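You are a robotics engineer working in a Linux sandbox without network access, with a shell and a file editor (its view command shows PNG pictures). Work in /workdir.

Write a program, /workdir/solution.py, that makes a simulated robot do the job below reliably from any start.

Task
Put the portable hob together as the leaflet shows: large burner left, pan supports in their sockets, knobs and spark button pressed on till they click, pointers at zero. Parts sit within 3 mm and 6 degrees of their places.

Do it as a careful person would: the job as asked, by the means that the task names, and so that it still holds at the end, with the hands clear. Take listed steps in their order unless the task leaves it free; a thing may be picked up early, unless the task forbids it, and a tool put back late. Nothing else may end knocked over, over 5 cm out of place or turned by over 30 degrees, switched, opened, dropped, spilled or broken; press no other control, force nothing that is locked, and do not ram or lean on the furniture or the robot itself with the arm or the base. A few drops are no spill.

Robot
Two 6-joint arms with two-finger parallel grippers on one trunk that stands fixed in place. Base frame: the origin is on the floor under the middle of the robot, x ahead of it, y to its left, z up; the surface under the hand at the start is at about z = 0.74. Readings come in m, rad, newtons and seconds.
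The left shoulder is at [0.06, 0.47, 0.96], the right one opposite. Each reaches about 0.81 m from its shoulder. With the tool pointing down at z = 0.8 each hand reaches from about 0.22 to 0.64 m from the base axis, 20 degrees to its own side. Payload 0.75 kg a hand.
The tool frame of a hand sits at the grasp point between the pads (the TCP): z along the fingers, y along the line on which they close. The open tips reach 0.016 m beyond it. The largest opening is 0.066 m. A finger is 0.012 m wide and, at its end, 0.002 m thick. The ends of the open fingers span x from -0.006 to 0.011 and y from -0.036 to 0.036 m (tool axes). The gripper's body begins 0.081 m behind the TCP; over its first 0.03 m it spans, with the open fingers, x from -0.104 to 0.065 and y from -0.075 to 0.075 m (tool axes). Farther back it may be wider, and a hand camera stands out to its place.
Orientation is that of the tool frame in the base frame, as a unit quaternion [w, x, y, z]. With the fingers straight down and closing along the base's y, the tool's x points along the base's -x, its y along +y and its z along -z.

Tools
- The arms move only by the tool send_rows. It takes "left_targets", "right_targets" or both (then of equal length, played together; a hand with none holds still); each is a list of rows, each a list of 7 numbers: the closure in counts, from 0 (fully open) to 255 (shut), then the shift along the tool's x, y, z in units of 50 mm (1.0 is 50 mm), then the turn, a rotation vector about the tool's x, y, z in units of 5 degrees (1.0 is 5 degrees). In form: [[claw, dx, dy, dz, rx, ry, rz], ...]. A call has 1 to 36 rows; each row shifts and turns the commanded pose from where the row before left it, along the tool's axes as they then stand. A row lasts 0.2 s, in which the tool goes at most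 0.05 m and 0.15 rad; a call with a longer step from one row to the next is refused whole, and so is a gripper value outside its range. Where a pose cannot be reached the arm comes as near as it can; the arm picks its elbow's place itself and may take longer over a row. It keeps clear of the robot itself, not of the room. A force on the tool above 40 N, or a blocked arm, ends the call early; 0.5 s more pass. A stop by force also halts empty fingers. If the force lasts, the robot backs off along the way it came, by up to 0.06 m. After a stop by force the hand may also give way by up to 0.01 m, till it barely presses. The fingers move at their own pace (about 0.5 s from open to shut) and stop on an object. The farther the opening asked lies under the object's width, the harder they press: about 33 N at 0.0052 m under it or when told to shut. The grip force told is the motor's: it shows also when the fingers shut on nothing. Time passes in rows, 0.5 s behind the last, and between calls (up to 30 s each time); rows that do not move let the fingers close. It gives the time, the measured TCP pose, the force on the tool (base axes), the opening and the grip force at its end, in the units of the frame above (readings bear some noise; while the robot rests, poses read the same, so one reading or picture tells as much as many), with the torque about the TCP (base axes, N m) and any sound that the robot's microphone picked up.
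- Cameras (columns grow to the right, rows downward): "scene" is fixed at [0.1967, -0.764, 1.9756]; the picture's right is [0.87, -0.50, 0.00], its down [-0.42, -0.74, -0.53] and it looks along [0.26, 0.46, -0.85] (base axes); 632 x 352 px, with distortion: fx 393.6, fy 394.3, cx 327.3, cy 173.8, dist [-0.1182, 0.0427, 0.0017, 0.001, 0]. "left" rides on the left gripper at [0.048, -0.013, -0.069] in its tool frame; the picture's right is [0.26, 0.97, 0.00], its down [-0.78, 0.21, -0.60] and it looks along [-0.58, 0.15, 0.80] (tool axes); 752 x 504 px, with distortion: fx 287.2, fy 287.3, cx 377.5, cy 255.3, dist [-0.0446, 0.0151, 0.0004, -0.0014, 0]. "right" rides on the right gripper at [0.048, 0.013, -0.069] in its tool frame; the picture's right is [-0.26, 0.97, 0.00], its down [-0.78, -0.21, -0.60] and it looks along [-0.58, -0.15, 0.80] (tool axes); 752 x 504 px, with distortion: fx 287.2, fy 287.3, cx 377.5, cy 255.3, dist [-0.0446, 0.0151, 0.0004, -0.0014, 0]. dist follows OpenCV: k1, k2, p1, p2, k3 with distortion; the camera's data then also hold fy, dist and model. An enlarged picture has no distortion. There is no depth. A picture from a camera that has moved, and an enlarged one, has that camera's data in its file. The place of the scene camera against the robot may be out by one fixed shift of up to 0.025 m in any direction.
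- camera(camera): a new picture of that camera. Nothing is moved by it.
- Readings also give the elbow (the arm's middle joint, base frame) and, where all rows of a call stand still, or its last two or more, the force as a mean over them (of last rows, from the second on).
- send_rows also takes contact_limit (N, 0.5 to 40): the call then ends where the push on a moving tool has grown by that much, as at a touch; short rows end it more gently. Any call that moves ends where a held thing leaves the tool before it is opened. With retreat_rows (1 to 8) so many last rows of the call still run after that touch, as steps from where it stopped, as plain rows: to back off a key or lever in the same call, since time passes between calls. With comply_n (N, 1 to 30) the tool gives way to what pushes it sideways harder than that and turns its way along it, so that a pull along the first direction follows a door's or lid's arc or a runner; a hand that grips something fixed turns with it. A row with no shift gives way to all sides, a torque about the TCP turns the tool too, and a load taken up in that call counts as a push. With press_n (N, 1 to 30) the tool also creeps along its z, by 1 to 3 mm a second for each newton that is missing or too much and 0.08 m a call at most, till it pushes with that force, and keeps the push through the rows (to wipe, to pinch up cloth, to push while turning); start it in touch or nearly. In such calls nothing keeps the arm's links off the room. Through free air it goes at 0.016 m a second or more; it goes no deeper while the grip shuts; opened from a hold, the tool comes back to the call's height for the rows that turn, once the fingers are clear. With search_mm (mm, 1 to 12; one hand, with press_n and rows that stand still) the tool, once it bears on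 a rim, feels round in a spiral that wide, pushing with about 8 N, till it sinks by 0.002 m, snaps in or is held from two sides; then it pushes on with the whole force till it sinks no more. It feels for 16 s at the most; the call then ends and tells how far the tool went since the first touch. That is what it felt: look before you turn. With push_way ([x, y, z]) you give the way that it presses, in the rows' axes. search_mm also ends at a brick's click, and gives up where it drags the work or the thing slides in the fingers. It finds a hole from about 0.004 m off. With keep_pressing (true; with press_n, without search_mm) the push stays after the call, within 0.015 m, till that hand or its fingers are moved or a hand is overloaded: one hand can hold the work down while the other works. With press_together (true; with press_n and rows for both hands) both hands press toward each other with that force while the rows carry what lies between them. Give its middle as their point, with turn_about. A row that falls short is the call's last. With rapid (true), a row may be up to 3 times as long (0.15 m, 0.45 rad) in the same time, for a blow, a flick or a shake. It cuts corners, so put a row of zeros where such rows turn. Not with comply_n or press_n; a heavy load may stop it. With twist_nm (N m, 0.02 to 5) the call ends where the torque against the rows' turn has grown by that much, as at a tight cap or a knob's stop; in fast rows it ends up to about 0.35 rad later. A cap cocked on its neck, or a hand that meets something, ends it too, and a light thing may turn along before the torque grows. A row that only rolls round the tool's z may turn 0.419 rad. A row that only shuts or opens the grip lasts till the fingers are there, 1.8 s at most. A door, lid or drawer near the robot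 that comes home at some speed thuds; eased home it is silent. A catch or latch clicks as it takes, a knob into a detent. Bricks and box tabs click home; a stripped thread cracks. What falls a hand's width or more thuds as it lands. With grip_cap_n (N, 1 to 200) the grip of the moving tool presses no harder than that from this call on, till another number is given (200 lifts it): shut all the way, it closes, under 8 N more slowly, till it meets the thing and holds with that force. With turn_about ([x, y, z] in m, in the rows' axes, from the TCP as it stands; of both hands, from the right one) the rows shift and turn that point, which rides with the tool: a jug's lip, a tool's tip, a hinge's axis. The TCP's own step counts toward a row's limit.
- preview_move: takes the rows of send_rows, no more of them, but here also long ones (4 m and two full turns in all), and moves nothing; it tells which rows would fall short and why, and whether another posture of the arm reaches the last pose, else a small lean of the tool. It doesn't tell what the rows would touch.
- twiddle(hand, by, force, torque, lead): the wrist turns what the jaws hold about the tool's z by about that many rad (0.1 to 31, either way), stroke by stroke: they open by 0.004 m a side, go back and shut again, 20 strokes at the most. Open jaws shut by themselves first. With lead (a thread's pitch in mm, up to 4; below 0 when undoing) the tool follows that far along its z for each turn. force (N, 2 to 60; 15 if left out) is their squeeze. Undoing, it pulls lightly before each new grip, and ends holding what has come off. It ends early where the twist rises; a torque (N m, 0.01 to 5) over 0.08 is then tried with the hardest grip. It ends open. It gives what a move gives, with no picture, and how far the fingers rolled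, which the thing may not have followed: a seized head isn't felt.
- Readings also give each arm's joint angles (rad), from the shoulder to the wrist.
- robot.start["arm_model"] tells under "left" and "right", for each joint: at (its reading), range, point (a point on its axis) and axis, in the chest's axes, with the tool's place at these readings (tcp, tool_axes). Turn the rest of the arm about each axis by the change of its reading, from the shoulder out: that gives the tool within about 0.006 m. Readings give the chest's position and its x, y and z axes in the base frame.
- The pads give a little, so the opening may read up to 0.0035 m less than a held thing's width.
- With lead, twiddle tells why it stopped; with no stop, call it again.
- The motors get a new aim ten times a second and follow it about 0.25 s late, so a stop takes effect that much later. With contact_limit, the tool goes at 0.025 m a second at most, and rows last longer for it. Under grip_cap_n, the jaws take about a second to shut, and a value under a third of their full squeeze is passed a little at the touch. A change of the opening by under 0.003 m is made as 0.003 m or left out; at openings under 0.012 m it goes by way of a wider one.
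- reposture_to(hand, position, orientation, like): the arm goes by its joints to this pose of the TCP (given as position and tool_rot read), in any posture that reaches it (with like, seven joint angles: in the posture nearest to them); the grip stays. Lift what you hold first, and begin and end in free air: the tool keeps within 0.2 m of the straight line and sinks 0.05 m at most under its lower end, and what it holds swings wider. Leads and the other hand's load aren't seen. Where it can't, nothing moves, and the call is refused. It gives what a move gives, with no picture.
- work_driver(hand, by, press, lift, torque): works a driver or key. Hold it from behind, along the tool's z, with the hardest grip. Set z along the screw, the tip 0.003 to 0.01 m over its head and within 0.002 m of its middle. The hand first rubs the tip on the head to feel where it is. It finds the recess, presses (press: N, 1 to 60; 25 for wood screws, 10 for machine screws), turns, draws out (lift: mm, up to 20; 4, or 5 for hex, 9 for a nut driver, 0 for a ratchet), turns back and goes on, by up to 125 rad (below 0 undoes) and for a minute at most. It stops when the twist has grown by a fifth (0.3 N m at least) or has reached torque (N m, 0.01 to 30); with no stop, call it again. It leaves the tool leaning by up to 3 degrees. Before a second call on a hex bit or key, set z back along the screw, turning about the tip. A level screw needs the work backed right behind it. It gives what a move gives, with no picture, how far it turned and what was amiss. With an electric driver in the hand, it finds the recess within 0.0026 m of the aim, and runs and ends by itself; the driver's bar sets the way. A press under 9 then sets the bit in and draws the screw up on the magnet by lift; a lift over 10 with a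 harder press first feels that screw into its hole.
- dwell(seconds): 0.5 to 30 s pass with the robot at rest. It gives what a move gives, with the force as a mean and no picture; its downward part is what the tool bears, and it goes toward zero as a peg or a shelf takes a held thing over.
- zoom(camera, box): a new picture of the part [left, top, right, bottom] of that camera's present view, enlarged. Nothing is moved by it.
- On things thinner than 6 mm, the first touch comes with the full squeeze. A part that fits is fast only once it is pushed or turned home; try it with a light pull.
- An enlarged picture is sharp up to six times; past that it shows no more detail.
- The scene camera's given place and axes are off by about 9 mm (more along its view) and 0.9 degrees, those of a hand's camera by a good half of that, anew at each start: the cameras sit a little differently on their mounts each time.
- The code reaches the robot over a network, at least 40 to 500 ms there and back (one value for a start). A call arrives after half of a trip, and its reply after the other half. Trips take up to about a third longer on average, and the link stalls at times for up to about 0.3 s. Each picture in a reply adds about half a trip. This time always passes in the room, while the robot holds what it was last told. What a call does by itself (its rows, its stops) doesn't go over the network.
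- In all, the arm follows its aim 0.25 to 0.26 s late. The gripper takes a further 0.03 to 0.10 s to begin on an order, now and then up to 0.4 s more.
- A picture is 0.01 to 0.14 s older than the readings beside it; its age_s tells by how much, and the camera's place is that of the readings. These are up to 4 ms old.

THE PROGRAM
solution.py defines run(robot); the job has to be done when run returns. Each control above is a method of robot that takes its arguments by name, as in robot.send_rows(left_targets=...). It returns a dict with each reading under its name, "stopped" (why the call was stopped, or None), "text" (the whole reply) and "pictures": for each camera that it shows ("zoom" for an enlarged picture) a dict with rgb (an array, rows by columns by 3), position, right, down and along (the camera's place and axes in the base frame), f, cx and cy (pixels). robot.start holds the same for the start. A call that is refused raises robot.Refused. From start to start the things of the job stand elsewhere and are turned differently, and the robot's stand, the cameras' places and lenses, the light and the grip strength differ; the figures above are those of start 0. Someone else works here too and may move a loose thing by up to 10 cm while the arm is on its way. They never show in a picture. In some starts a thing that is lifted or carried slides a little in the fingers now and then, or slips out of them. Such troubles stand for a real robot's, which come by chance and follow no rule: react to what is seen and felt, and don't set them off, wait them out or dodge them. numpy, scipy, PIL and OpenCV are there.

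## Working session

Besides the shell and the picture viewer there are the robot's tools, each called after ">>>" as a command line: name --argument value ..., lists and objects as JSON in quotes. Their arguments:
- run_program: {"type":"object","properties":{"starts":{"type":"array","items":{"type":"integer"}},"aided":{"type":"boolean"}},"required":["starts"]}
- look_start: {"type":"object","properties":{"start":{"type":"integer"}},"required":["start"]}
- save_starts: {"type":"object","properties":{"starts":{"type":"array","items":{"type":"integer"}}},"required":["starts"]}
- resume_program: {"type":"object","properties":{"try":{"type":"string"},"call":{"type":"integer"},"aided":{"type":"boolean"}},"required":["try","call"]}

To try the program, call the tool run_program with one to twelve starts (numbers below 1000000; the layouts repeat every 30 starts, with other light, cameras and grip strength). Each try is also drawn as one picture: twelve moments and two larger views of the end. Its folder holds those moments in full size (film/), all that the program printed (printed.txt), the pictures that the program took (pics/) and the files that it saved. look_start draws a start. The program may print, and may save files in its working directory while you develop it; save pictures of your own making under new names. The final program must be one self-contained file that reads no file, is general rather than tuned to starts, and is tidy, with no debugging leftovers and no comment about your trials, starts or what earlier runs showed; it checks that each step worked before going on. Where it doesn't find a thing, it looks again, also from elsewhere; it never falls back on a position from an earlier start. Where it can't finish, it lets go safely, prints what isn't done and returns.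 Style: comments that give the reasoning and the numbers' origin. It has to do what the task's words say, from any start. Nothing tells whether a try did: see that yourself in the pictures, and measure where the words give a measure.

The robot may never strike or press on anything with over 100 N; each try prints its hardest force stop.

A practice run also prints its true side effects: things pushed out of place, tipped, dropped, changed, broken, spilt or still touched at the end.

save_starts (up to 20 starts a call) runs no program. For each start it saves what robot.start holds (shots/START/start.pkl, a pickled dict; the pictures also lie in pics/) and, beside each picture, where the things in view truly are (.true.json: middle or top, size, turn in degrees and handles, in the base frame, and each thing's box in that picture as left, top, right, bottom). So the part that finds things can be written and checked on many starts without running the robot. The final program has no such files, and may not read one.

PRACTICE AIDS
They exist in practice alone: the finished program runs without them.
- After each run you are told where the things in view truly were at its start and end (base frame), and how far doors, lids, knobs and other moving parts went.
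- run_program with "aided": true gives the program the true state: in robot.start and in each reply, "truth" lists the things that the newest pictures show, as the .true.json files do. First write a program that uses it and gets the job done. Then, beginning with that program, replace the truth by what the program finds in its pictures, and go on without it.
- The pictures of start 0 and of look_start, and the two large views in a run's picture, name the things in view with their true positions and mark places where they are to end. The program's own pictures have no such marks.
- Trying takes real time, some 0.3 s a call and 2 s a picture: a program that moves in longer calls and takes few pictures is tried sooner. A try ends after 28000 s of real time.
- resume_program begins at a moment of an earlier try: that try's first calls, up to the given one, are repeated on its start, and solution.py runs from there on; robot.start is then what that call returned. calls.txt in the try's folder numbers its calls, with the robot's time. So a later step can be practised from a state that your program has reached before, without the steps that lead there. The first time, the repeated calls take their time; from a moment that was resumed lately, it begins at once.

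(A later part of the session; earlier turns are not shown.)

```bash
cd /workdir && cat src/g_job.py; cat build.py; cat xall.py
```

```text
# ---------------------------------------------------------------- the job

def offset(seat, pose, kind):
    """How far a pose is from a seat: sideways and upward in mm, and turned in rad."""
    miss = inv(seat) @ pose
    return norm(miss[:2, 3]), miss[2, 3], wrap(yaw_of(miss), 2 * np.pi / kind.symmetry) if kind.symmetry else 0.0


class Job:
    def __init__(self, robot):
        self.room = Room()
        self.arms = [Arm(robot, 'right'), Arm(robot, 'left')]
        self.out = list(self.arms)          # the arms that are not parked
        self.arm = self.arms[0]             # the one that moved last
        self.load = None                    # the part that it holds
        self.picked_at = None               # its joint angles where it took that part
        self.hob_here = None                # the hob as seen since it last travelled

    # -- getting about

    def travel(self, arm, goal):
        """Move an arm, after parking the other: they share the room over the hob."""
        for other in [other for other in self.out if other is not arm]:
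            self.park(other)
        self.out, self.arm, self.hob_here = [arm], arm, None
        arm.follow(self.room.path(arm, goal, self.load), pace=42, gain=0.5)

    def park(self, arm):
        home = shift(330, 0.9 * arm.shoulder[1], TABLE + 290) @ leaning(0, 0.1)
        arm.follow(self.room.path(arm, arm.solve(home)[0]), pace=42)
        self.out.remove(arm)

    def go_over(self, arm, place):
        """Go to a new posture from which the camera looks steeply down on a place. Returns whether there is one."""
        q, steepness = self.room.vantages(arm, place, [250])
        if len(q):
            way = norm(q - arm.q)
            arm.claw = 0.0
            self.travel(arm, q[np.argmax(5 * steepness - 0.3 * way - 9 * (way < 0.5))])
        return len(q) > 0

    # -- seeing

    def calibrate(self, arm):
        """Find the hob, and learn from it how far the arm and its camera are from what they read."""
        room, known = self.room, self.room.hob is not None
        for place in ([room.hob[:3, 3]] if known else []) + list(grid([500, 400], [-60, 100, -220], [HOB_TOP])):
            fit = self.go_over(arm, place) and find_hob(arm.look())
            if fit:
                break
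        else:
            raise Setback('the hob is not to be seen')
        room.hob = room.hob if known else on_table(fit.pose)
        tried = [arm.q]
        for _ in range(16):
            if fit:
                arm.note_hob(fit)
                room.hob = arm.calibrate(room.hob, 0.01 if known else 50)
            if len(arm.sightings) >= 6 and arm.knows_fingertips:
                return
            # Each next view is from the posture least like those before, which tells the errors apart.
            q, _ = room.vantages(arm, apply(room.hob, np.array([-50, 0, 0])), [180, 260], 45)
            novelty = np.min([norm((q - seen) * [3, 3, 3, 1, 2, 1]) for seen in tried], axis=0)
            self.travel(arm, q[np.argmax(novelty - 0.35 * norm(q - arm.q))])
            tried.append(arm.q)
            fit = find_hob(arm.look())
            if fit and not arm.knows_fingertips:
                arm.find_fingertips()
        raise Setback('the %s arm could not be calibrated' % arm.side)

    def see_hob(self, view, place):
        """The hob as this picture shows it round a place on it, which cancels the error left in this posture.

        The wider the search, the more of the hob's outline it takes to be believed.
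        """
        room = self.room
        view = view.behind(room.blinds())
        for start, sigma, support, count in ((self.hob_here, [0.003, 0.003, 0.003, 0.8, 0.8, 0.8], 0.6, 15),
                                             (room.hob, [0.006, 0.006, 0.006, 3, 3, 1.5], 0.6, 15),
                                             (room.hob, [0.006, 0.006, 0.05, 20, 20, 1.5], 0.7, 60)):
            fit = start is not None and Fit(view, hob_outline, start, sigma, start @ place)
            if fit and fit.support > support and fit.count > count:
                self.hob_here = fit.pose
                if fit.count > 60 and norm(((fit.pose - room.hob) @ place)[:2, 3]) > 3.5:      # more than the arm errs
                    room.move_hob(on_table(fit.pose))
                break
        self.hob_here = room.hob if self.hob_here is None else self.hob_here
        return self.hob_here

    def accept(self, part, fit):
        """Take over a new measurement of a part. An outline laid on the wrong place finds a support of 0.3 at most."""
        if fit.support < 0.42 or fit.count < 15:
            part.lose()
            raise Setback('it is not where it was expected')
        part.pose = fit.pose

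    def see_held(self, goal):
        """Measure the held part and the hob in one picture. Returns the goal in the base frame, and whether the part was made out."""
        arm, part, hob = self.arm, self.load, self.room.hob
        if not part.kind.fills(arm.opening):
            raise Setback('it has slipped out of the fingers')
        part.pose = arm.grip @ arm.held
        view = arm.look(np.vstack([apply(part.pose, part.kind.hull()), apply(hob @ goal, ring_points(80, 0, 12))]))
        fit = locate_held(view.behind([(hob, hob_hides)]), part.kind, part.pose, arm.grip, self.hob_here is None)
        made_out = fit.support > 0.3 and fit.count > 15
        if made_out:
            part.pose, arm.held = fit.pose, inv(arm.grip) @ fit.pose
        return self.see_hob(view, goal) @ goal, made_out

    def is_seated(self, part):
        """Whether a part that stands free is in its seat, well within the task's 3 mm and 6 degrees.

        Glare or hidden edges can spoil one picture, so it takes three, from different sides, to say no.
        """
        room, kind = self.room, part.kind
        if part.pose is None or offset(room.hob @ part.seat, part.pose, kind)[0] > 15:
            return False
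        for again in (False, True, True):
            if again:
                self.go_over(self.arm, part.pose[:3, 3])
            view = self.arm.look(apply(part.pose, ring_points(85, 0, 12)))
            seat = self.see_hob(view, part.seat) @ part.seat
            view = room.before(view, part)
            start = seat @ turn(2, yaw_of(inv(seat) @ part.pose))
            snug, free = locate(view, kind, start, 1.2, 0.3, 0.003), locate(view, kind, start, 4, 3, 0.03)
            aside, _, turned = offset(seat, snug.pose, kind)
            fits = snug.support > max(0.55, free.support - 0.25) and snug.count > 20
            if fits and aside < 2.7 and abs(turned) < 5 * DEG and (part.clicked or not kind.clicks):
                part.pose = room.hob @ part.seat @ inv(seat) @ snug.pose
                return True
        self.accept(part, snug if fits else free)
        return False

    def take_stock(self, view):
        """Give each part that is missing a place, if the picture shows one of its kind that is not accounted for.

        Caps are plain discs, which many things resemble. They come last, when the others block the sight.
        """
        room = self.room
        for kind in sorted(dict.fromkeys(part.kind for part in room.parts), key=lambda kind: isinstance(kind, Cap)):
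            missing = [part for part in room.parts if part.kind is kind and part.pose is None]
            for level in sorted({BOARD - 2, HOB_TOP} | {HOB_TOP + p.seat[2, 3] for p in missing if p.seat[2, 3] > 10}) if missing else ():
                fits = spot(room.before(view), kind, level)
                for fit in sorted(fits, key=lambda fit: -fit.support):
                    place = apply(inv(room.hob), fit.pose[:3, 3])
                    rivals = [other for other in room.others(None) if other.kind is kind or not other.fitted]
                    taken = any(norm((other.pose - fit.pose)[:2, 3]) < 20 for other in rivals)
                    if missing and not taken and over_hob(place) == (level > BOARD) and place[0] < LEAFLET_X + 40:
                        missing.pop(0).pose = shift(0, 0, max(-place[2], 0) * (level > BOARD)) @ upright(fit.pose)

    def search(self, wanted, near=None):
        """Look over the table till those parts are found: first near a place, or else beside the hob."""
        room = self.room
        cells = grid(np.arange(-220, 141, 30), np.arange(-540, 541, 30), [0.0])
        beside = ~over_hob(cells)
        cells = apply(room.hob, cells + np.outer(beside, (BOARD - HOB_TOP) * UP))
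        apart = norm(cells[:, None] - cells)
        if near is None:
            hope = np.where(beside & (apart[~beside].min(axis=0) < 290) & (np.abs(cells[:, 1] - room.hob[1, 3]) > 200), 1, 0.05)
        else:
            hope = 0.01 + np.exp(-(norm((cells - near)[:, :2]) / 110) ** 2)
        for _ in range(24):
            if all(part.pose is not None for part in wanted):
                break
            nearest = np.argmin([norm(cells - arm.shoulder) for arm in self.arms], axis=0)
            at_work = np.array([arm in self.out for arm in self.arms])
            best = np.argmax((apart < 100) @ hope * (1 + 2 * at_work[nearest]))
            arm = self.arms[nearest[best]]
            q, _ = room.vantages(arm, cells[best], [260, 320])
            hope[apart[best] < 50] *= 0.5
            if len(q):
                seen = in_sight(arm.camera_at(q), cells)
                choice = np.argmax(seen @ hope * (1 - 0.04 * norm(q - arm.q)))
                hope[seen[choice]] *= 0.15
                arm.claw = 0.0
                self.travel(arm, q[choice])
                self.take_stock(arm.look())

    # -- handling

    def route(self, part):
        """The next move for a part: the arm, the goal in the hob's frame, and the grip there and at the part.

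        If no arm can take it straight to its seat, it is first put down where one can.
        """
        room, kind = self.room, part.kind

        def best(source, goal):
            return min(((*room.plan(arm, part, source, room.hob @ goal), arm, goal) for arm in self.arms), key=lambda way: way[0])

        ways = [best(part.pose, part.seat)]
        if ways[0][0] > 7:
            for stop in room.stops(part):
                cost, *way = best(part.pose, stop)
                if np.isfinite(cost):
                    ways.append((cost + best(room.hob @ stop, part.seat)[0], *way))
        cost, *way = min(ways, key=lambda way: way[0])
        if not np.isfinite(cost):
            part.lose()             # it may have been seen amiss
            raise Setback('no arm can take it to its seat')
        return way

    def pick(self, arm, part, hold):
        """Come down on a part in steps, measuring it on the way, and lift it out of what it stands in."""
        kind, planned = part.kind, part.pose[:3, 3]

        def grip(gap):
            """The grip pose, drawn back till the fingertips are that far over the part."""
            T = upright(part.pose) @ hold
            back = -T[:3, 2] if kind.approach is None else -kind.approach
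            return T if gap is None else shift(back * (gap + kind.height - kind.grip_height) / back[2]) @ T

        arm.claw = claw_for(kind.opening)
        for gap, aside, depth in ((28, 8, 3), (10, 2, 2)):
            self.travel(arm, arm.reach(grip(gap)))
            view = arm.look(apply(part.pose, ring_points(kind.radius + 2 * aside + 12, kind.height / 2, 12)))
            self.accept(part, locate(self.room.before(view, part), kind, upright(part.pose), aside, depth))
            if norm(part.pose[:3, 3] - planned) > 12:
                raise Setback('it has moved')
        for gap, within in ((6, [4, 1.8, 7]), (None, [2.5, 1.8, 2.2])):
            for _ in range(4):
                if np.all(np.abs((inv(grip(gap)) @ arm.grip)[:3, 3]) < within):
                    break
                arm.follow([arm.reach(grip(gap))], pace=6)
        held = inv(arm.grip) @ part.pose
        arm.held = shift(0, -apply(held, hold[:3, 3])[1], 0) @ held          # the fingers centre it as they close
        self.load, self.picked_at, arm.sounds = part, arm.q, ''
        arm.set_opening(0)
        if not kind.fills(arm.opening):
            raise Setback('the fingers did not close on it')
        self.lift(kind.entry + 12)

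    def lift(self, height):
        self.arm.follow([self.arm.aim(self.arm.grip[:3, 3] + height * UP)], pace=7, gain=0.3)

    def place(self, goal):
        """Lower the held part into its goal and see that it is in.

        It comes down in steps, so that the shoulder's friction always pulls the same way. The first
        step into the guide is 8 mm, which bears on a rim with 10 N if the part has missed.
        """
        arm, part, kind = self.arm, self.load, self.load.kind
        home = -kind.entry - 2

        def over(gap):
            return arm.reach(shift(0, 0, kind.entry + gap) @ seat @ inv(arm.held), arm.held[:3, 3])

        seat = self.room.hob @ goal
        for _ in range(6):
            self.travel(arm, over(26))
            for gap in (15, 7, None):
                seat, made_out = self.see_held(goal)
                if gap:
                    arm.follow([over(gap)])
            if not made_out:
                raise Setback('it has shifted too far in the fingers')
            depth = max(home, -8)
            arm.follow([over(2), over(depth)], pace=4, gain=0)
            for patience in (2, 1, 0):
                seat, made_out = self.see_held(goal)
                aside, above, _ = offset(seat, part.pose, kind)
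                down = made_out and above < (2.5 if depth > home else max(2.5, kind.entry / 2))
                if 'snap' in arm.sounds or down and aside < (1.8 if patience else 2.5):
                    return
                if not (patience and made_out and aside < 3 and (down or above < kind.entry - 2.5)):
                    break
                depth = home
                arm.follow([over(home)], pace=4, gain=np.array([0.6, 0.6, 0]))
            self.lift(kind.entry + 16 - above)
        raise Setback('it does not go in')

    def press(self):
        """Bear down harder and harder till the part snaps onto its spindle; push fits take up to 30 N."""
        arm, start = self.arm, self.arm.q
        for force in (9, 16, 24, 31):
            if 'snap' in arm.sounds or arm.push(start, force):
                break
        arm.follow([arm.q], gain=0)

    def release(self):
        """Open the fingers and draw them back clear of the part."""
        arm, kind = self.arm, self.load.kind
        self.load.clicked = 'snap' in arm.sounds
        self.load = arm.held = None
        arm.set_opening(kind.opening)
        back = -arm.grip[:3, 2] if kind.approach is None else -kind.approach
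        rise = kind.height - kind.grip_height + 24
        arm.follow([arm.aim(arm.grip[:3, 3] + back * rise / back[2])], pace=8, gain=0.3)

    def move(self, part):
        """One leg of a part's way to its seat."""
        start, end, arm, goal = self.route(part)
        self.pick(arm, part, start)
        self.place(goal @ end @ inv(start))
        if part.kind.clicks and goal is part.seat:
            self.press()
        self.release()

    def recover(self):
        """After a setback, free the hand. What it still holds goes back to where it came from, unless it has clicked on."""
        arm, part = self.arm, self.load
        if part is None:
            return
        clicked = 'snap' in arm.sounds
        if part.kind.fills(arm.opening) and not clicked:
            self.lift(part.kind.entry + 12)
            self.travel(arm, arm.raised(self.picked_at, part.kind.entry + 12))
            arm.follow([self.picked_at], pace=5)
        part.pose = arm.grip @ arm.held
        if not clicked:
            part.lose()
        self.release()

    # -- the whole

    def install(self, part):
        """Bring a part into its seat, starting afresh after each setback."""
        part.fitted = False
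        for _ in range(14):
            try:
                self.recover()
                if part.pose is None:
                    self.search([part], part.lost_at)
                part.fitted = self.is_seated(part)
                if part.fitted:
                    return
                if part.pose is not None:
                    self.move(part)
            except Setback as setback:
                print('%s: %s' % (part.name, setback))
        raise Setback('the %s could not be fitted' % part.name)

    def prepare(self):
        for arm in self.arms:
            arm.restart()
        for arm in self.arms:
            self.calibrate(arm)
        self.search(self.room.parts)

    def review(self):
        """Later steps may have knocked what was fitted before: see to all that lies open on top once more."""
        for side in (LEFT, RIGHT):
            on_top = [part for part in self.room.parts if part.kind.on_top and (part.seat[1, 3] >= 0) == (side > 0)]
            for part in on_top:
                place = part.pose[:3, 3]
                self.go_over(min(self.arms, key=lambda arm: norm(place - arm.shoulder)), place)
                self.install(part)

    def finish(self):
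        """Let go, and take the hands clear."""
        self.recover()
        for arm in list(self.out):
            arm.claw = 0.0
            self.park(arm)


def run(robot):
    job = Job(robot)
    try:
        job.prepare()
        for part in job.room.parts:
            job.install(part)
        job.review()
    except (Setback, robot.Refused) as trouble:
        print('Giving up: %s' % trouble)
    for _ in range(3):
        try:
            job.finish()
            break
        except (Setback, robot.Refused) as trouble:
            print('Taking the hands clear: %s' % trouble)
    missing = [part.name for part in job.room.parts if not part.fitted]
    print('Not fitted: ' + ', '.join(missing) if missing else 'The hob is put together.')
import sys,glob
lib=''.join(open(f).read() for f in sorted(glob.glob('/workdir/src/*.py')))
open('/workdir/lib.py','w').write(lib)
if len(sys.argv)>1:
    open('/workdir/solution.py','w').write(lib if sys.argv[1]=='final' else lib.replace('def run(robot)','def run_job(robot)')+open('/workdir/harness.py').read()+open(sys.argv[1]).read())
def main(robot):
    instrument(robot); run_job(robot)
def run(robot): dev(main,robot)
```

```bash
cd /workdir && cat harness.py; cat mock.py; cat judge.py; cat ov.py; cat lg.sh; cat ev1.py; ls runs; ls
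```

```text
# ======== development harness (not part of the final program)
import pickle, sys, time, traceback, os
np.set_printoptions(precision=2, suppress=True, linewidth=220)
class Rec:
    def __init__(s, robot, n0=0):
        s.r=robot; s.start=robot.start; s.Refused=robot.Refused; s.log=[]; s.n=n0; s.notes=[]
    def __getattr__(s, name):
        f=getattr(s.r,name)
        def call(**kw):
            s.n+=1
            rep=f(**kw)
            slim=dict(rep); slim['pictures']={k:{a:b for a,b in p.items() if a!='rgb'} for k,p in (rep.get('pictures') or {}).items()}
            s.log.append((s.n,name,kw,slim))
            if name not in('zoom','camera'):
                extra=[l for l in rep['text'].split('\n') if l and not l.startswith(('left_','right_','chest','time')) and 'joints allow' not in l and 'stops so far' not in l and l!=rep['stopped']]
                if extra or rep['stopped']: print('  call',s.n,name,rep['stopped'],extra)
            return rep
        return call
def note(robot,**kw): robot.notes.append(dict(n=robot.n,**kw))
def dev(main,robot,n0=0):
    out=sys.stdout; sys.stdout=open('log.txt','w',buffering=1); rec=Rec(robot,n0); t=time.process_time()
    try: main(rec)
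    except BaseException as e: traceback.print_exc(file=sys.stdout); print(repr(e),file=out)
    finally:
        st={k:v for k,v in rec.start.items() if k!='pictures'}; st['pictures']={k:{a:(b if a!='rgb' else np.zeros(b.shape[:2]+(0,))) for a,b in p.items()} for k,p in (rec.start.get('pictures') or {}).items()}
        pickle.dump(dict(start=st,log=rec.log,notes=rec.notes),open('log.pkl','wb'))
        print('calls',rec.n,'cpu',round(time.process_time()-t),file=out); sys.stdout.close(); sys.stdout=out

def instrument(rec):
    """log fits and moves"""
    G=globals(); st={}
    def wrapm(cls,name,after):
        f=getattr(cls,name)
        def g(self,*a,**k):
            r=f(self,*a,**k); after(self,r,*a,**k); return r
        setattr(cls,name,g)
    def T(): return 'n%d t%.0f'%(rec.n,next((l[3]['time_s'] for l in rec.log[::-1] if 'time_s' in l[3]),0))
    def looked(arm,v,*a,**k):
        st['v']=v; st['n']=rec.n; note(rec,kind='look',side=arm.side,camera=v.camera,grip=arm.grip,opening=arm.opening,q=arm.q,hob=st['job'].room.hob if 'job' in st else None,held=arm.held)
    wrapm(Arm,'look',looked)
    def fitted(fit,r,view,model,start,*a,**k):
        name=type(model.__self__).__name__+str(int(model.__self__.radius)) if hasattr(model,'__self__') else model.__name__
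        caller=[f.name for f in traceback.extract_stack()]
        o=fit.outline()
        note(rec,kind='fit',name=name,pose=fit.pose,start=start,support=fit.support,count=fit.count,pix=st['v'].project(o[:,:3]),spot='spot' in caller)
        if 'locate_held' in caller: rec.notes.pop()
        elif 'spot' not in caller:
            d=vector_of(inv(start)@fit.pose); print(T(),'  fit',name,'sup %.2f n %d'%(fit.support,fit.count),'d',np.round(d[:3]/DEG,1),np.round(d[3:],1))
    wrapm(Fit,'__init__',fitted)
    lh=G['locate_held']
    def locate_held(view,kind,start,grip,carried):
        fit=lh(view,kind,start,grip,carried)
        name=type(kind).__name__+str(int(kind.radius)); o=fit.outline(); d=vector_of(inv(grip)@fit.pose@inv(start)@grip)
        note(rec,kind='fit',name=name,pose=fit.pose,start=start,support=fit.support,count=fit.count,pix=st['v'].project(o[:,:3]),spot=False,held=True)
        print(T(),'  held',name,'sup %.2f n %d'%(fit.support,fit.count),'d',np.round(d[:3]/DEG,1),np.round(d[3:],1)); return fit
    G['locate_held']=locate_held
    ff=Arm.follow
    def follow(arm,path,*a,**k):
        q0=arm.q; r=ff(arm,path,*a,**k); e=arm.grip[:3,3]-arm.grip_at(path[-1])[:3,3]
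        print(T(),'  mv',arm.side[0],len(path),'by',np.round(arm.grip_at(path[-1])[:3,3]-arm.grip_at(q0)[:3,3],1),'err',np.round(e,1),'dq',np.round(1e3*(arm.q-path[-1])).astype(int),'F',np.round(arm.force).astype(int),'w %.1f'%arm.opening); return r
    Arm.follow=follow
    wrapm(Arm,'push',lambda arm,r,q,f:print(T(),' push',f,arm.grip[:3,3],arm.force))
    wrapm(Arm,'set_opening',lambda arm,r,*a,**k:print(T(),' opening',a,'%.1f'%arm.opening,arm.reply[arm.side+'_grasp_force']))
    wrapm(Job,'calibrate',lambda j,r,arm:print(T(),'CAL',arm.side,arm.errors[:10]/DEG,arm.errors[10:13],arm.errors[13:16]/DEG,arm.errors[16:],vector_of(j.room.hob)))
    wrapm(Job,'take_stock',lambda j,r,v:print(T(),'stock',[(p.name,np.round(p.pose[:3,3]).tolist(),round(yaw_of(p.pose)/DEG)) for p in j.room.parts if p.pose is not None and not p.fitted and st.get(p.name) is not p.pose and not st.update({p.name:p.pose})]))
    def routed(j,r,p):
        f=lambda G:'az%4.0f lean%3.0f %s'%(np.arctan2(G[1,2],G[0,2])/DEG,np.arccos(-G[2,2])/DEG,'top' if G[2,0]>0 else 'bot')
        print(T(),'ROUTE',p.name,r[2].side,f(p.pose@r[0]),'->',f(j.room.hob@r[3]@r[1]),r[3][:3,3])
    wrapm(Job,'route',routed)
    wrapm(Job,'see_held',lambda j,seat,g:print(T(),' held vs seat',np.round(vector_of(inv(seat[0])@j.load.pose)*([1/DEG]*3+[1]*3),1)))
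    wrapm(Job,'is_seated',lambda j,r,p:print(T(),'SEATED?',p.name,r,None if p.pose is None else np.round(np.array(offset(j.room.hob@p.seat,p.pose,p.kind))*[1,1,1/DEG],1)))
    wrapm(Job,'go_over',lambda j,r,arm,p:print(T(),'GO_OVER',arm.side,p.round(),r))
    wrapm(Room,'move_hob',lambda room,r,h:print(T(),'HOB MOVED',vector_of(h)))
    wrapm(Job,'prepare',lambda j,r:checkpoint(j,rec))
    wrapm(Job,'install',lambda j,r,p:checkpoint(j,rec))
    ji=Job.__init__
    def init(j,*a): ji(j,*a); st['job']=j
    Job.__init__=init
    return st
def checkpoint(job,rec):
    for a in job.arms: a.robot=None
    open('ck%d.pkl'%rec.n,'wb').write(pickle.dumps(freeze(job)))
    for a in job.arms: a.robot=rec
    print('CHECKPOINT',rec.n)
def freeze(job):
    arms=[{k:v for k,v in a.__dict__.items() if k not in('robot','reply')} for a in job.arms]
    parts=[{k:v for k,v in p.__dict__.items() if k not in('kind','seat')} for p in job.room.parts]
    return dict(arms=arms,parts=parts,hob=job.room.hob,out=[job.arms.index(a) for a in job.out],arm=job.arms.index(job.arm))
def thaw(rec,folder,n):
    import glob
    d=glob.glob('/workdir/runs/'+folder+'*')[0]; x=pickle.load(open(d+'/ck%d.pkl'%n,'rb'))
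    real=rec.start; rec.start=pickle.load(open(d+'/log.pkl','rb'))['start']; job=Job(rec); rec.n=n
    for a,v in zip(job.arms,x['arms']): a.__dict__.update(v); a.reply=real
    for p,v in zip(job.room.parts,x['parts']): p.__dict__.update(v)
    job.room.hob=x['hob']; job.out=[job.arms[i] for i in x['out']]; job.arm=job.arms[x['arm']]
    return job
START=int(os.getcwd().rsplit('start',1)[1].split('_')[0]) if 'start' in os.getcwd() else -1
"""python mock.py START : runs solution.py against a fake robot with stubbed vision"""
import sys,os,pickle,json,numpy as np,types
sys.path.insert(0,'/workdir')
from world import setup
s=int(sys.argv[1]); d=f'/tmp/mock/m_start{s}'; os.makedirs(d,exist_ok=True)
tarms,world=setup(s); start=pickle.load(open(f'/workdir/shots/{s}/start.pkl','rb'))
os.chdir(d); S=types.ModuleType('S'); exec(compile(open('/workdir/solution.py').read(),'solution.py','exec'),S.__dict__)
from lib import *
import inspect,textwrap
exec(textwrap.dedent(inspect.getsource(Arm.inverse)).replace('a + b - 6','a + b - .5').replace('def inverse','def inverse2')); Arm.inverse=inverse2
rng=np.random.default_rng(s); opts=sys.argv[2:]
class Fake:
    class Refused(Exception): pass
    def __init__(r):
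        r.start=start; r.A={a.side:a for a in tarms}; r.t=0; r.hold={}; r.worst=99; r.pics=0; r.calls=0
        for a in tarms: a.cmd=a.forward(a.q); a.w=66; a.lag=np.array([0,19,12,0,2,0])/1e3
    def reply(r,stopped=None,text=''):
        o=dict(stopped=stopped,text=text,time_s=r.t,pictures={},heard=text[7:] or None)
        for k,a in r.A.items(): o.update({k+'_joint angles':np.insert(a.signs*a.q,2,0),k+'_width':a.w/1e3,k+'_ft_force':[0,0,0],k+'_grasp_force':0})
        return o
    def go(r,a,j):
        c,short=a.inverse(a.cmd); c=c+j; old=a.q; lv=a.levers(a.q); pl=a.PLAY+a.PLAY_PER_LEVER*abs(lv); a.q=np.clip(a.q,c+a.SAG*lv-pl,c+a.SAG*lv+pl)
        if np.abs(a.q-old).max()>0.4: print('MOCK joint jump',a.q,old)
        h=r.hold.get(a.side)
        if h:
            p,T=h; p.pose=a.grip@T
            for other in world.parts:
                seat=world.hob@other.seat
                if type(other.kind) is type(p.kind) and norm(seat[:2,3]-p.pose[:2,3])<25 and p.pose[2,3]<seat[2,3]-.3:
                    a.q=a.aim(a.grip[:3,3]+seat[:3,3]-p.pose[:3,3]); p.pose=a.grip@T
        near=min(world.parts,key=lambda p:norm(p.pose[:2,3]-a.grip[:2,3])-(44 if p.kind.radius>50 else 0))
        c=world.clearance(apply(a.grip,hand_points(a.w)),h[0] if h else near).min()
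        if c<0: print('MOCK touch %.1f'%c,a.side,a.grip[:3,3].round())
    def send_rows(r,**k):
        side='left' if 'left_targets' in k else 'right'; a=r.A[side]; rows=np.array(k[side+'_targets']); r.calls+=1
        assert 1<=len(rows)<=36 and norm(rows[:,1:4]).max()<=1 and norm(rows[:,4:]).max()*5*DEG<=.15 and np.isfinite(rows).all()
        j=rng.normal(size=6)*[1,1,2,2,2,2]/1e3; r.t+=.75+.2*len(rows); text=''
        for row in rows:
            want=66*(1-row[0]/255); h=r.hold.get(side)
            if h and want>h[0].kind.width+1:
                p=h[0]; p.pose=upright(p.pose); del r.hold[side]; h=None
            if not h and want<1 and a.w>want+1:
                for p in world.parts:
                    g=apply(inv(p.pose),a.grip[:3,3]); r0=51 if p.kind.radius==57.5 else 44 if p.kind.radius==71 else 0
                    if abs(norm(g[:2])-r0)<4 and abs(g[2]-p.kind.grip_height)<5: h=r.hold[side]=(p,inv(a.grip)@p.pose)
            a.w=h[0].kind.width-.5 if h else want
            a.cmd=a.cmd@pose_of(np.r_[row[4:]*5*DEG,row[1:4]*50]); r.go(a,j)
            if h and h[0].kind.clicks and a.cmd[2,3]<a.forward(a.q)[2,3]-8: text='heard: snap'
            if h and 'drop' in opts and h[0].pose[2,3]>830 and rng.random()<.01:
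                p=h[0]; T=upright(p.pose); on=np.all(np.abs(apply(inv(world.hob),T[:3,3])-HOB_MIDDLE)[:2]<HOB_HALF[:2]); T[2,3]=HOB_TOP if on else BOARD; p.pose=T; del r.hold[side]; a.w=0
                print('MOCK drop',p.name,T[:3,3]); return r.reply('the thing left the tool')
        return r.reply(text=text)
    def reposture_to(r,hand,position,orientation,like):
        a=r.A[hand]; a.cmd=a.forward(a.signs*np.delete(like,2)); r.go(a,0); r.t+=1; return r.reply()
    def zoom(r,camera,box):
        a=r.A[camera]; f,c,size=a.lens; assert 0<=box[0]<box[2]<=size[0] and 0<=box[1]<box[3]<=size[1],box
        r.cam=a.camera_at(a.q); k=size[0]/(box[2]-box[0]); r.t+=.4; r.pics+=1
        return dict(pictures=dict(zoom=dict(rgb=np.zeros((size[1],size[0],3),np.uint8),f=f*k,cx=(c[0]-box[0])*k,cy=(c[1]-box[1])*k)))
def same(a,b): return type(a).__name__==type(b).__name__ and a.radius==b.radius
del S.Fit.pose
def finit(f,view,model,start,sigma,about=None,search=True):
    span=[2*max(sigma[3:])] if sigma is not None else [0]
    f.view,f.model,f.pose,f.support,f.count,f.information,f.spread=view,model,start,0,0,np.eye(6)*[1e6,1e6,1e6,9,9,9],np.ones(6)*.1
    E=view.camera@inv(r.cam)
    if hasattr(model,'__self__'):
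        k=model.__self__; c=[E@p.pose for p in world.parts if same(p.kind,k) and norm((E@p.pose)[:3,3]-start[:3,3])<max(span)+5]
        if not c: return
        n=k.symmetry; y=yaw_of(inv(c[0])@start); f.pose=c[0]@turn(2,y-wrap(y,2*np.pi/n) if n else y)
    elif model.__name__=='hob_outline': f.pose=E@world.hob
    o=f.outline(); f.count=len(o); f.support=1. if f.count>=12 else 0
S.Fit.__init__=finit
S.find_hob=lambda v:(lambda f:f if f.count>120 else None)(S.Fit(v,S.hob_outline,world.hob,None))
S.spot=lambda v,k,level:[S.Fit(v,k.outline,p.pose,None) for p in world.parts if same(p.kind,k) and abs(p.pose[2,3]-level)<10 and v.sees(apply(p.pose,ring_points(k.radius,k.height,16))).mean()>.8]
for K in (S.Liner,S.Head,S.Ring,S.Cap,S.Support,S.Knob,S.Button): K.plausible=lambda *a:True
S.headings=lambda v,k,T:T
r=Fake(); S.run(r)
ok=[p.name for p in world.parts if not any(same(q.kind,p.kind) and norm((world.hob@p.seat)[:3,3]-q.pose[:3,3])<3 and abs(offset(world.hob@p.seat,q.pose,p.kind)[2])<.1 for q in world.parts)]
print('start',s,'time %.0f calls %d pics %d'%(r.t,r.calls,r.pics),'not seated:',ok)
"""python judge.py RUN : true end state of aided runs against the task's limits (independent of the program's seats)"""
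import sys,re
from ds import *
PLACES={'drip liner':[(0,90,804),(0,-90,804)],'large burner head':[(0,90,814)],'small burner head':[(0,-90,814)],'large flame ring':[(0,90,833)],'small flame ring':[(0,-90,833)],
 'large burner cap':[(0,90,842)],'small burner cap':[(0,-90,842)],'pan support':[(0,90,828),(0,-90,828)],'hob knob':[(-120,90,812),(-120,-90,812)],'spark button':[(-120,0,807.5)]}
def verdict(things,H,hobyaw):
    out=[]; good=True
    for name,places in PLACES.items():
        for x,y,z in places:
            c=[(norm(apply(inv(H),np.array(t['centre'])*1e3)[:2]-[x,y]),i) for i,t in enumerate(things) if t['name']==name]
            if not c: out.append('!!'+name[:9]); good=False; continue
            d,i=min(c); t=things[i]; dz=t['centre'][2]*1e3-z; yaw=wrap(t['yaw']-hobyaw,90) if 'support' in name else wrap(t['yaw']-hobyaw,360) if 'knob' in name else 0
            ok=np.hypot(d,dz)<3 and abs(yaw)<6 and t.get('tilt',0)<6; good&=ok
            out.append('%s%s %.1f%s%s'%('' if ok else '!!',''.join(w[0] for w in name.split()),d,'/z%+.0f'%dz if abs(dz)>1.1 else '','/y%d'%yaw if abs(yaw)>1 else ''))
    return ('OK   ' if good else 'FAIL ')+' '.join(out)
if __name__=='__main__':
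  for d in sorted(glob.glob('/workdir/runs/'+sys.argv[1]+'*'),key=lambda d:int(re.findall(r'start(\d+)',d)[0])):
    L=Log(d); TH=true_hobs(L); H=TH[max(TH)]; things=[]
    for l in L.log[::-1]:
        if l[1]=='zoom':
            for t in l[3].get('truth') or []:
                if t['name'] in PLACES and over_hob(apply(inv(H),np.array(t['centre'])*1e3)) and sum(u['name']==t['name'] for u in things)<len(PLACES[t['name']]) and not any(u['name']==t['name'] and norm(np.subtract(u['centre'],t['centre']))<.06 for u in things): things.append(t)
    print(os.path.basename(d),verdict(things,H,yaw_of(H)/DEG-90))
"""python ov.py RUN cols scale n n ... : pictures with the fitted outlines; n may be a:b"""
import sys
from off import *
def overlay(L,n,plain=False):
    im=L.pic(n)['rgb']; im=(255*(im/255.)**.75).astype(np.uint8); y=16
    for nt in L.notes:
        if nt['n']==n and nt['kind']=='fit' and not plain and (not nt['spot'] or nt['support']>.5):
            col=(0,255,255) if 'hob' in nt['name'] else (0,255,0) if nt['support']>.65 else (255,0,255)
            im=draw(im,nt['pix'],col); y+=18; cv2.putText(im,'%s %.2f %d'%(nt['name'],nt['support'],nt['count']),(4,y),0,.55,(255,255,0),1,cv2.LINE_AA)
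    cv2.putText(im,str(n),(4,16),0,.6,(255,255,0),2,cv2.LINE_AA); return im
if __name__=='__main__':
    ims=[]
    for a in sys.argv[3:]:
        if 'start' in a: L=Log(a); continue
        if ':' in a: lo,hi=map(int,a.split(':')); ims+=[overlay(L,n) for n in sorted(L.file) if lo<=n<=hi]
        else: ims.append(overlay(L,int(a.rstrip('p')),a.endswith('p')))
    tile(ims,int(sys.argv[1]),scale=float(sys.argv[2]))
#!/bin/bash
# lg.sh RUN a b [all]
d=$(ls -d /workdir/runs/$1* | head -1)
awk -v a=$2 -v b=$3 '{ if (match($0,/^n[0-9]+/)) n=substr($0,2,RLENGTH-1)+0; if (n>=a && n<=b) print }' $d/log.txt | grep -v "^  File\|^    " | ( [ -z "$4" ] && grep -v "fit hob" || cat ) | sed 's/  */ /g; s/\[ /[/g; s/ \]/]/g'
"""cache local hob estimates"""
from ds import *
import sys,pickle
from multiprocessing import Pool
cv2.setNumThreads(1)
SEQ=[s for s in sequences(sys.argv[1]) if not(s['tag'].endswith('016_start1') and s['steps'][0]['n']>400)]
def blinds(st): return [(T,KINDS[k].hides) for T,k in st['others']]
def run(i):
    s=SEQ[i]; k=KINDS[s['kind']]; out={}; loc=None
    for st in s['steps']:
        if st['phase']=='pick' or 'true' not in st: continue
        v=getview(s['L'],st['n']); vb=v.behind(blinds(st)+[(st['pose'],k.hides)]); goal=shift(s['goal'])
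        H=st['hob'] if loc is None else loc
        f=Fit(vb,hob_outline,H,[.006,.006,.006,3,3,1.5] if loc is None else [.003,.003,.003,.8,.8,.8],about=H@goal)
        if f.support>.6 and f.count>15: loc=f.pose
        out[s['tag'],st['n']]=(st['hob'] if loc is None else loc,f.support,f.count,s['kind'],(inv(st['hob'])@f.pose@goal)[:3,3]-s['goal'])
    return out
if __name__=='__main__':
    R=Pool(2).map(run,range(len(SEQ))); pickle.dump({k:v for r in R for k,v in r.items()},open('/tmp/hob%s.pkl'%sys.argv[1],'wb'))
    for kind in('Liner','Head','Ring','Cap','Supp','Knob','Butt'):
        S=[list(q.values()) for q in R if q and list(q.values())[0][3].startswith(kind)]
        dev=np.vstack([np.array([r[4] for r in q])-np.median([r[4] for r in q],0) for q in S]); sup=[r[1] for q in S for r in q]; cnt=[r[2] for q in S for r in q]; al=np.array([r[4] for q in S for r in q])
        print('  %-6s lat'%kind,np.percentile(norm(dev[:,:2]),[50,90,99,100]),'z',np.percentile(abs(dev[:,2]),[50,90,100]),'sup',np.percentile(sup,[0,5,50]),'n',np.percentile(cnt,[0,5,50]),'abs',np.percentile(norm(al[:,:2]),[50,90,100]),np.percentile(al[:,2],[0,50,100]))
002_start1
004_start13
005_start0
006_start0
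007_start3
007_start7
008_start0
009_start0
009_start13
009_start21
009_start5
010_start0
010_start21
011_start0
012_start0
012_start1
012_start2
012_start4
013_start0
013_start1
013_start2
013_start4
014_start6
014_start7
014_start8
014_start9
015_start0
015_start1
015_start2
015_start3
016_start0
016_start1
016_start2
016_start3
016_start4
016_start5
016_start6
016_start7
017_start1
017_start10
017_start11
017_start5
017_start8
017_start9
018_start12
018_start13
018_start27
018_start9
019_start10
019_start14
019_start15
019_start16
019_start17
019_start9
020_start18
020_start19
020_start20
020_start21
020_start22
020_start23
020_start24
020_start25
020_start26
020_start27
020_start28
020_start29
a1.py
a2.py
a3.py
a4.py
ba.py
ba2.py
build.py
cal.py
cal0_left.pkl
cal0_right.pkl
cands.pkl
dev
ds.py
e1.py
e2.py
e3.py
e4.py
e5.py
e6.py
e7.py
e8.py
e9.py
ev.py
ev1.py
ev2.py
ev3.py
ev4.py
ev5.py
ev6.py
ev7.py
ev8.py
fin.py
fing.py
geo.py
harness.py
judge.py
lagfit.py
lagfit2.py
lagfit3.py
lagfit4.py
lg.sh
lib.py
mc.py
mock.py
mont.py
mounts.py
off.py
ov.py
pics
runs
shots
sm.py
solution.py
src
src_016
start0
study.pkl
study.py
study2.py
t.py
t2.py
tab.py
tr.py
v
views.pkl
views2.pkl
world.py
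x1.py
x2.py
x3.py
x4.py
x5.py
xall.py
xs.py
```

```bash
cd /workdir && ./lg.sh 020_start23 400 470 all | head -120; python ov.py 3 0.8 020_start23 411:418
```

```text
n400 t817 opening (25.0,) 25.0 0.0
n401 t819 mv l 1 by [0. -0. 33.9] err [0.7 0. 1.2] dq [0 7 -17 2 13 1] F [6 -8 -2] w 25.0
n402 t819 fit hob_outline sup 0.97 n 31 d [0. -0. 0.] [0.6 0.1 0.8]
n402 t819 fit Knob18 sup 0.79 n 67 d [-0. 0.1 0.9] [0.2 0.1 -0.3]
n402 t819 fit Knob18 sup 0.79 n 67 d [-0.2 0.6 0.6] [0.3 0.1 -0.6]
n402 t819 SEATED? left knob True [0.2 -0.3 1.2]
CHECKPOINT 402
n403 t824 mv l 1 by [92.9 60.6 125.8] err [-0.3 0.3 4.6] dq [-1 -9 2 5 0 -6] F [1 -2 -2] w 65.5
n403 t824 GO_OVER left [555. 1. 835.] True
n404 t824 fit hob_outline sup 0.66 n 99 d [0. 0.2 0.1] [2.1 0.4 -2.3]
n404 t824 fit Cap29 sup 0.93 n 62 d [0. 0. -0.] [-0.3 1.5 -0.5]
n404 t824 fit Cap29 sup 0.94 n 64 d [0.6 -0.3 0.] [0. 1.6 -1.1]
n404 t824 SEATED? large burner cap True [1.5 -0.5 0.]
CHECKPOINT 404
n405 t827 mv l 1 by [12.3 0.3 -40.6] err [-2. -1.1 -4.7] dq [-4 0 13 2 -6 -1] F [-10 7 -2] w 65.5
n405 t827 GO_OVER left [555. 0. 798.] True
n406 t827 fit hob_outline sup 0.67 n 98 d [0.1 -0. 0.1] [1.2 0.4 -1.7]
n406 t827 fit Support71 sup 0.65 n 151 d [0.4 -0.2 -0.5] [0.9 0.1 0.1]
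n406 t827 fit Support71 sup 0.64 n 149 d [-0.1 -0.9 0.4] [1. 0.2 0.2]
n406 t827 SEATED? left pan support True [0.9 0.1 -0.7]
CHECKPOINT 406
n407 t834 mv l 1 by [-237.4 463.3 93.2] err [-1.8 -2.9 1.2] dq [-8 -9 3 -1 4 -7] F [5 1 0] w 65.5
n408 t838 mv r 1 by [134. 378.7 -75.2] err [5.1 -1.4 -1.1] dq [-8 11 -14 1 2 -10] F [-6 -4 -1] w 65.8
n408 t838 GO_OVER right [435. -92. 798.] True
n409 t838 fit hob_outline sup 0.83 n 104 d [-0.3 -0. -0.] [1.2 -2.8 -0.4]
n409 t838 fit Button9 sup 0.94 n 68 d [0.1 0.1 -0.] [-0.1 0. -0.2]
n409 t838 fit Button9 sup 0.94 n 68 d [0.3 0.1 0.] [-0.3 0.2 -1.4]
n409 t838 SEATED? spark button True [0.1 -0.2 0.]
CHECKPOINT 409
n410 t841 mv r 1 by [-18.1 92.8 1.2] err [0.8 0.8 1.] dq [0 5 -12 0 8 -1] F [-5 -5 -1] w 65.8
n410 t841 GO_OVER right [434. -2. 798.] True
n411 t841 fit hob_outline sup 0.76 n 76 d [-0.1 0. 0.] [0.6 -2.7 -1.1]
n411 t841 fit Knob18 sup 0.64 n 53 d [-0. -0.1 -0.3] [0. 0.2 -0.]
n411 t841 fit Knob18 sup 0.63 n 52 d [-0.1 -0.4 -0.3] [0. 0.1 0.4]
n411 t841 SEATED? left knob True [0.2 -0. 0.9]
CHECKPOINT 411
n412 t844 mv r 1 by [112.5 -151.8 40.5] err [1.2 -1.8 -6.] dq [-5 4 12 4 -12 -9] F [-6 -3 -2] w 65.8
n412 t844 GO_OVER right [559. -180. 835.] True
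n413 t844 fit hob_outline sup 0.49 n 69 d [0. 0. 0.] [1.6 -1.1 0.6]
n413 t844 fit hob_outline sup 0.49 n 69 d [0. 0. 0.] [1.6 -1.2 0.6]
n413 t844 fit Cap22 sup 0.96 n 71 d [0. 0. -0.] [2.8 -1.6 -0.2]
n413 t844 fit Cap22 sup 0.99 n 73 d [-0.5 0.4 -0.] [2.8 -1.7 -0.5]
n414 t847 mv r 1 by [20.9 -4.8 6.5] err [-0.8 -0.4 -1.4] dq [0 -11 24 -2 -14 0] F [-10 -6 -3] w 65.8
n414 t847 GO_OVER right [559. -180. 835.] True
n415 t847 fit hob_outline sup 0.49 n 74 d [-0.1 0.1 -0.1] [2.2 -1.3 0.2]
n415 t847 fit hob_outline sup 0.49 n 74 d [-0.1 0.1 -0.1] [2.2 -1.3 0.2]
n415 t847 fit Cap22 sup 0.98 n 94 d [0. -0. -0.] [3.2 -2. -0.2]
n415 t847 fit Cap22 sup 0.98 n 94 d [-0. -2.1 0.] [3.6 -2. -0.1]
n416 t850 mv r 1 by [-21.3 7.1 0.9] err [0.9 0.6 0.7] dq [-1 6 -13 4 7 2] F [10 6 3] w 65.8
n416 t850 GO_OVER right [559. -180. 835.] True
n417 t850 fit hob_outline sup 0.50 n 73 d [0. -0. 0.1] [1.4 -0.9 1.3]
n417 t850 fit hob_outline sup 0.50 n 73 d [0. -0. 0.1] [1.4 -0.9 1.3]
n417 t850 fit Cap22 sup 0.95 n 69 d [-0. 0. -0.] [2.8 -1.4 0.1]
n417 t850 fit Cap22 sup 0.93 n 68 d [0. 0.1 -0.] [2.7 -1.4 0.3]
n417 t850 SEATED? small burner cap False [3.1 0.1 0.]
n417 t850 ROUTE small burner cap right az -4 lean 10 top -> az 1 lean 10 top [0. -90. 38.5]
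n419 t863 mv r 2 by [22.1 18.4 -120.5] err [-1.8 -2.9 -4.4] dq [-3 -7 27 1 -17 1] F [2 1 2] w 57.7
n420 t863 fit Cap22 sup 0.88 n 84 d [-0.1 -0.3 0.] [-0.6 -1.1 -1.3]
n421 t865 mv r 1 by [1.5 1.7 -14.9] err [1.2 0.1 0.9] dq [-2 -2 2 2 -6 0] F [1 1 2] w 57.7
n422 t865 fit Cap22 sup 0.92 n 88 d [0.1 -0.1 0.] [0.8 0.1 1.8]
n423 t867 mv r 1 by [-0.4 0.2 -14.6] err [0.8 0.4 0.1] dq [-1 -2 3 3 -7 -3] F [1 0 3] w 57.7
n424 t869 opening (0,) 42.4 29.0
n425 t871 mv r 1 by [0. 0. 17.] err [-0.5 -0.1 -0.5] dq [1 -1 5 -2 -3 2] F [6 5 -3] w 42.4
n426 t872 mv r 1 by [-2.8 2.3 15.5] err [-0.9 -0.5 -0.8] dq [1 -8 19 -4 -15 5] F [3 2 -4] w 42.4
n427 t872 held Cap22 sup 0.83 n 62 d [0.1 0.1 0.] [-0.2 0. 0.1]
n427 t872 fit hob_outline sup 0.48 n 46 d [0.1 -0.2 -0.] [1.7 -2.4 0.]
n427 t872 fit hob_outline sup 0.43 n 41 d [-0.4 0.3 -0.] [1.4 -2.4 -2.1]
n427 t872 held vs seat [-0.1 -0.4 -0.1 -1.1 -0.1 30.1]
n428 t875 mv r 1 by [1.1 0.5 -10.1] err [0.8 0.9 -0.3] dq [0 -1 3 0 -9 2] F [-4 -2 0] w 42.4
n429 t875 held Cap22 sup 0.95 n 70 d [0. 0. 0.] [0. 0.1 -0.]
n429 t875 fit hob_outline sup 0.24 n 27 d [-0. -0.2 0.2] [-0. -1.9 -1.9]
n429 t875 fit hob_outline sup 0.43 n 49 d [-0.6 0. -0.1] [1.7 -2.7 -1.8]
n429 t875 fit hob_outline sup 0.50 n 56 d [0.1 -0.2 -0.1] [1.9 -2.8 -0.2]
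n429 t875 held vs seat [0.1 -0.4 -0.1 1.1 0.5 19.8]
n430 t877 mv r 1 by [-0.8 -0.8 -7.8] err [-1.1 -0.2 -0.2] dq [0 -7 13 1 -9 0] F [1 1 2] w 42.4
n431 t877 held Cap22 sup 0.96 n 71 d [0. -0. 0.] [0. 0. -0.]
n431 t877 fit hob_outline sup 0.40 n 42 d [-0.3 0.1 -0.1] [1.9 -2.4 -1.8]
n431 t877 fit hob_outline sup 0.41 n 43 d [-0.5 0.4 -0.1] [2.2 -2.5 -2.3]
n431 t877 fit hob_outline sup 0.39 n 41 d [-0.3 0.4 -0.2] [2.1 -2.5 -2.3]
n431 t877 held vs seat [0.1 -0.1 0. -1.1 0.2 11.9]
n432 t881 mv r 2 by [1.1 0.2 -13.9] err [1.1 -1.9 1.6] dq [-4 -8 10 0 -9 -2] F [2 1 6] w 42.4
n433 t881 held Cap22 sup 0.88 n 66 d [-0. -0. -0.] [-0.1 -0.3 -0.2]
n433 t881 fit hob_outline sup 0.49 n 54 d [-0. -0. 0.] [2.2 -2.5 -0.5]
n433 t881 fit hob_outline sup 0.45 n 50 d [-0.9 0.1 -0.1] [2. -2.8 -2.]
n433 t881 fit hob_outline sup 0.47 n 52 d [-0.9 0.1 -0.1] [2. -2.8 -2.]
n433 t881 held vs seat [0.1 -0.4 -0.1 0.4 -1.9 -0.2]
n434 t884 mv r 1 by [-1. 1.7 -1.8] err [1.3 -1.5 2.1] dq [-3 -7 6 0 -6 -1] F [-8 -5 2] w 42.4
n435 t884 held Cap22 sup 0.89 n 67 d [-0. 0. -0.] [0. 0. 0.]
n435 t884 fit hob_outline sup 0.36 n 40 d [-0.1 0.1 0.] [1.3 -2.4 -1.7]
n435 t884 fit hob_outline sup 0.40 n 44 d [-0.7 0.4 -0.2] [2.4 -3.2 -2.1]
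n435 t884 fit hob_outline sup 0.54 n 59 d [0. -0.3 -0.1] [2.2 -3. 0.1]
n435 t884 held vs seat [0.1 -0.4 -0.1 0.7 -1.8 0.1]
n436 t887 mv r 1 by [-1.3 1.5 -2.1] err [0.7 -0.5 1.5] dq [-1 -4 4 0 -4 -1] F [-3 -2 1] w 42.4
n437 t887 held Cap22 sup 0.88 n 66 d [-0. 0. -0.] [0. -0. -0.]
n437 t887 fit hob_outline sup 0.52 n 57 d [-0.1 -0.2 -0.] [1.3 -2.2 -0.6]
n437 t887 fit hob_outline sup 0.40 n 44 d [-0.1 0.6 -0.1] [1.8 -2.6 -1.9]
n437 t887 fit hob_outline sup 0.53 n 58 d [-0.1 -0.2 -0.] [1.3 -2.3 -0.6]
n437 t887 held vs seat [0. -0.3 0. 0.5 -0.7 -0.5]
n438 t890 opening (58,) 58.2 0.1
n439 t892 mv r 1 by [0. 0. 29.5] err [-0.6 0.5 -0.2] dq [2 0 0 -2 1 0] F [8 5 -2] w 58.2
n440 t892 fit hob_outline sup 0.51 n 62 d [0.1 -0.1 -0.] [1.2 -1.9 -0.4]
n440 t892 fit hob_outline sup 0.33 n 42 d [0.4 -0. -0.7] [1. -3. -1.7]
n440 t892 fit hob_outline sup 0.48 n 59 d [0.2 -0.1 -0.] [1.2 -1.9 -0.4]
n440 t892 fit Cap22 sup 0.97 n 70 d [-0. -0. 0.] [0.7 -0.4 -0.8]
n440 t892 fit Cap22 sup 0.97 n 69 d [0.2 -0.3 -0.] [0.7 -0.3 -1.]
n440 t892 SEATED? small burner cap True [0.8 -0.8 0.]
CHECKPOINT 440
n441 t896 mv r 2 by [-44.9 -13.7 82.2] err [2.4 0.1 0.7] dq [-2 1 -2 -3 -8 -1] F [7 5 1] w 66.0
n441 t896 GO_OVER right [557. -180. 797.] True
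n442 t896 fit hob_outline sup 0.27 n 41 d [0.1 -0.2 -0.1] [2. -4.3 2.5]
n442 t896 fit hob_outline sup 0.27 n 42 d [0.3 -0.2 -0.1] [2.1 -4.2 2.1]
n442 t896 fit Support71 sup 0.71 n 174 d [-0.2 0.2 0.2] [-2.8 -0.4 1.3]
n442 t896 fit Support71 sup 0.51 n 125 d [-1.7 2. 2.6] [-2.8 -0.3 1.2]
n443 t899 mv r 1 by [14.8 11.1 3.7] err [-0. -1.7 -1.6] dq [-3 -1 6 1 -3 -1] F [-7 -6 -2] w 66.0
n443 t899 GO_OVER right [557. -180. 797.] True
n444 t899 fit hob_outline sup 0.29 n 45 d [-0.2 -0.1 -0.1] [1.1 -4.2 -0.1]
n444 t899 fit hob_outline sup 0.28 n 44 d [-0.3 -0.2 -0.1] [1. -2.6 -2.8]
n444 t899 fit Support71 sup 0.76 n 200 d [0. 0.3 0.2] [-2.4 0.7 0.5]
n444 t899 fit Support71 sup 0.64 n 169 d [-4.1 0.5 0.1] [-2.5 0.5 0.3]
n444 t899 SEATED? right pan support True [2.5 0.5 0.]
```

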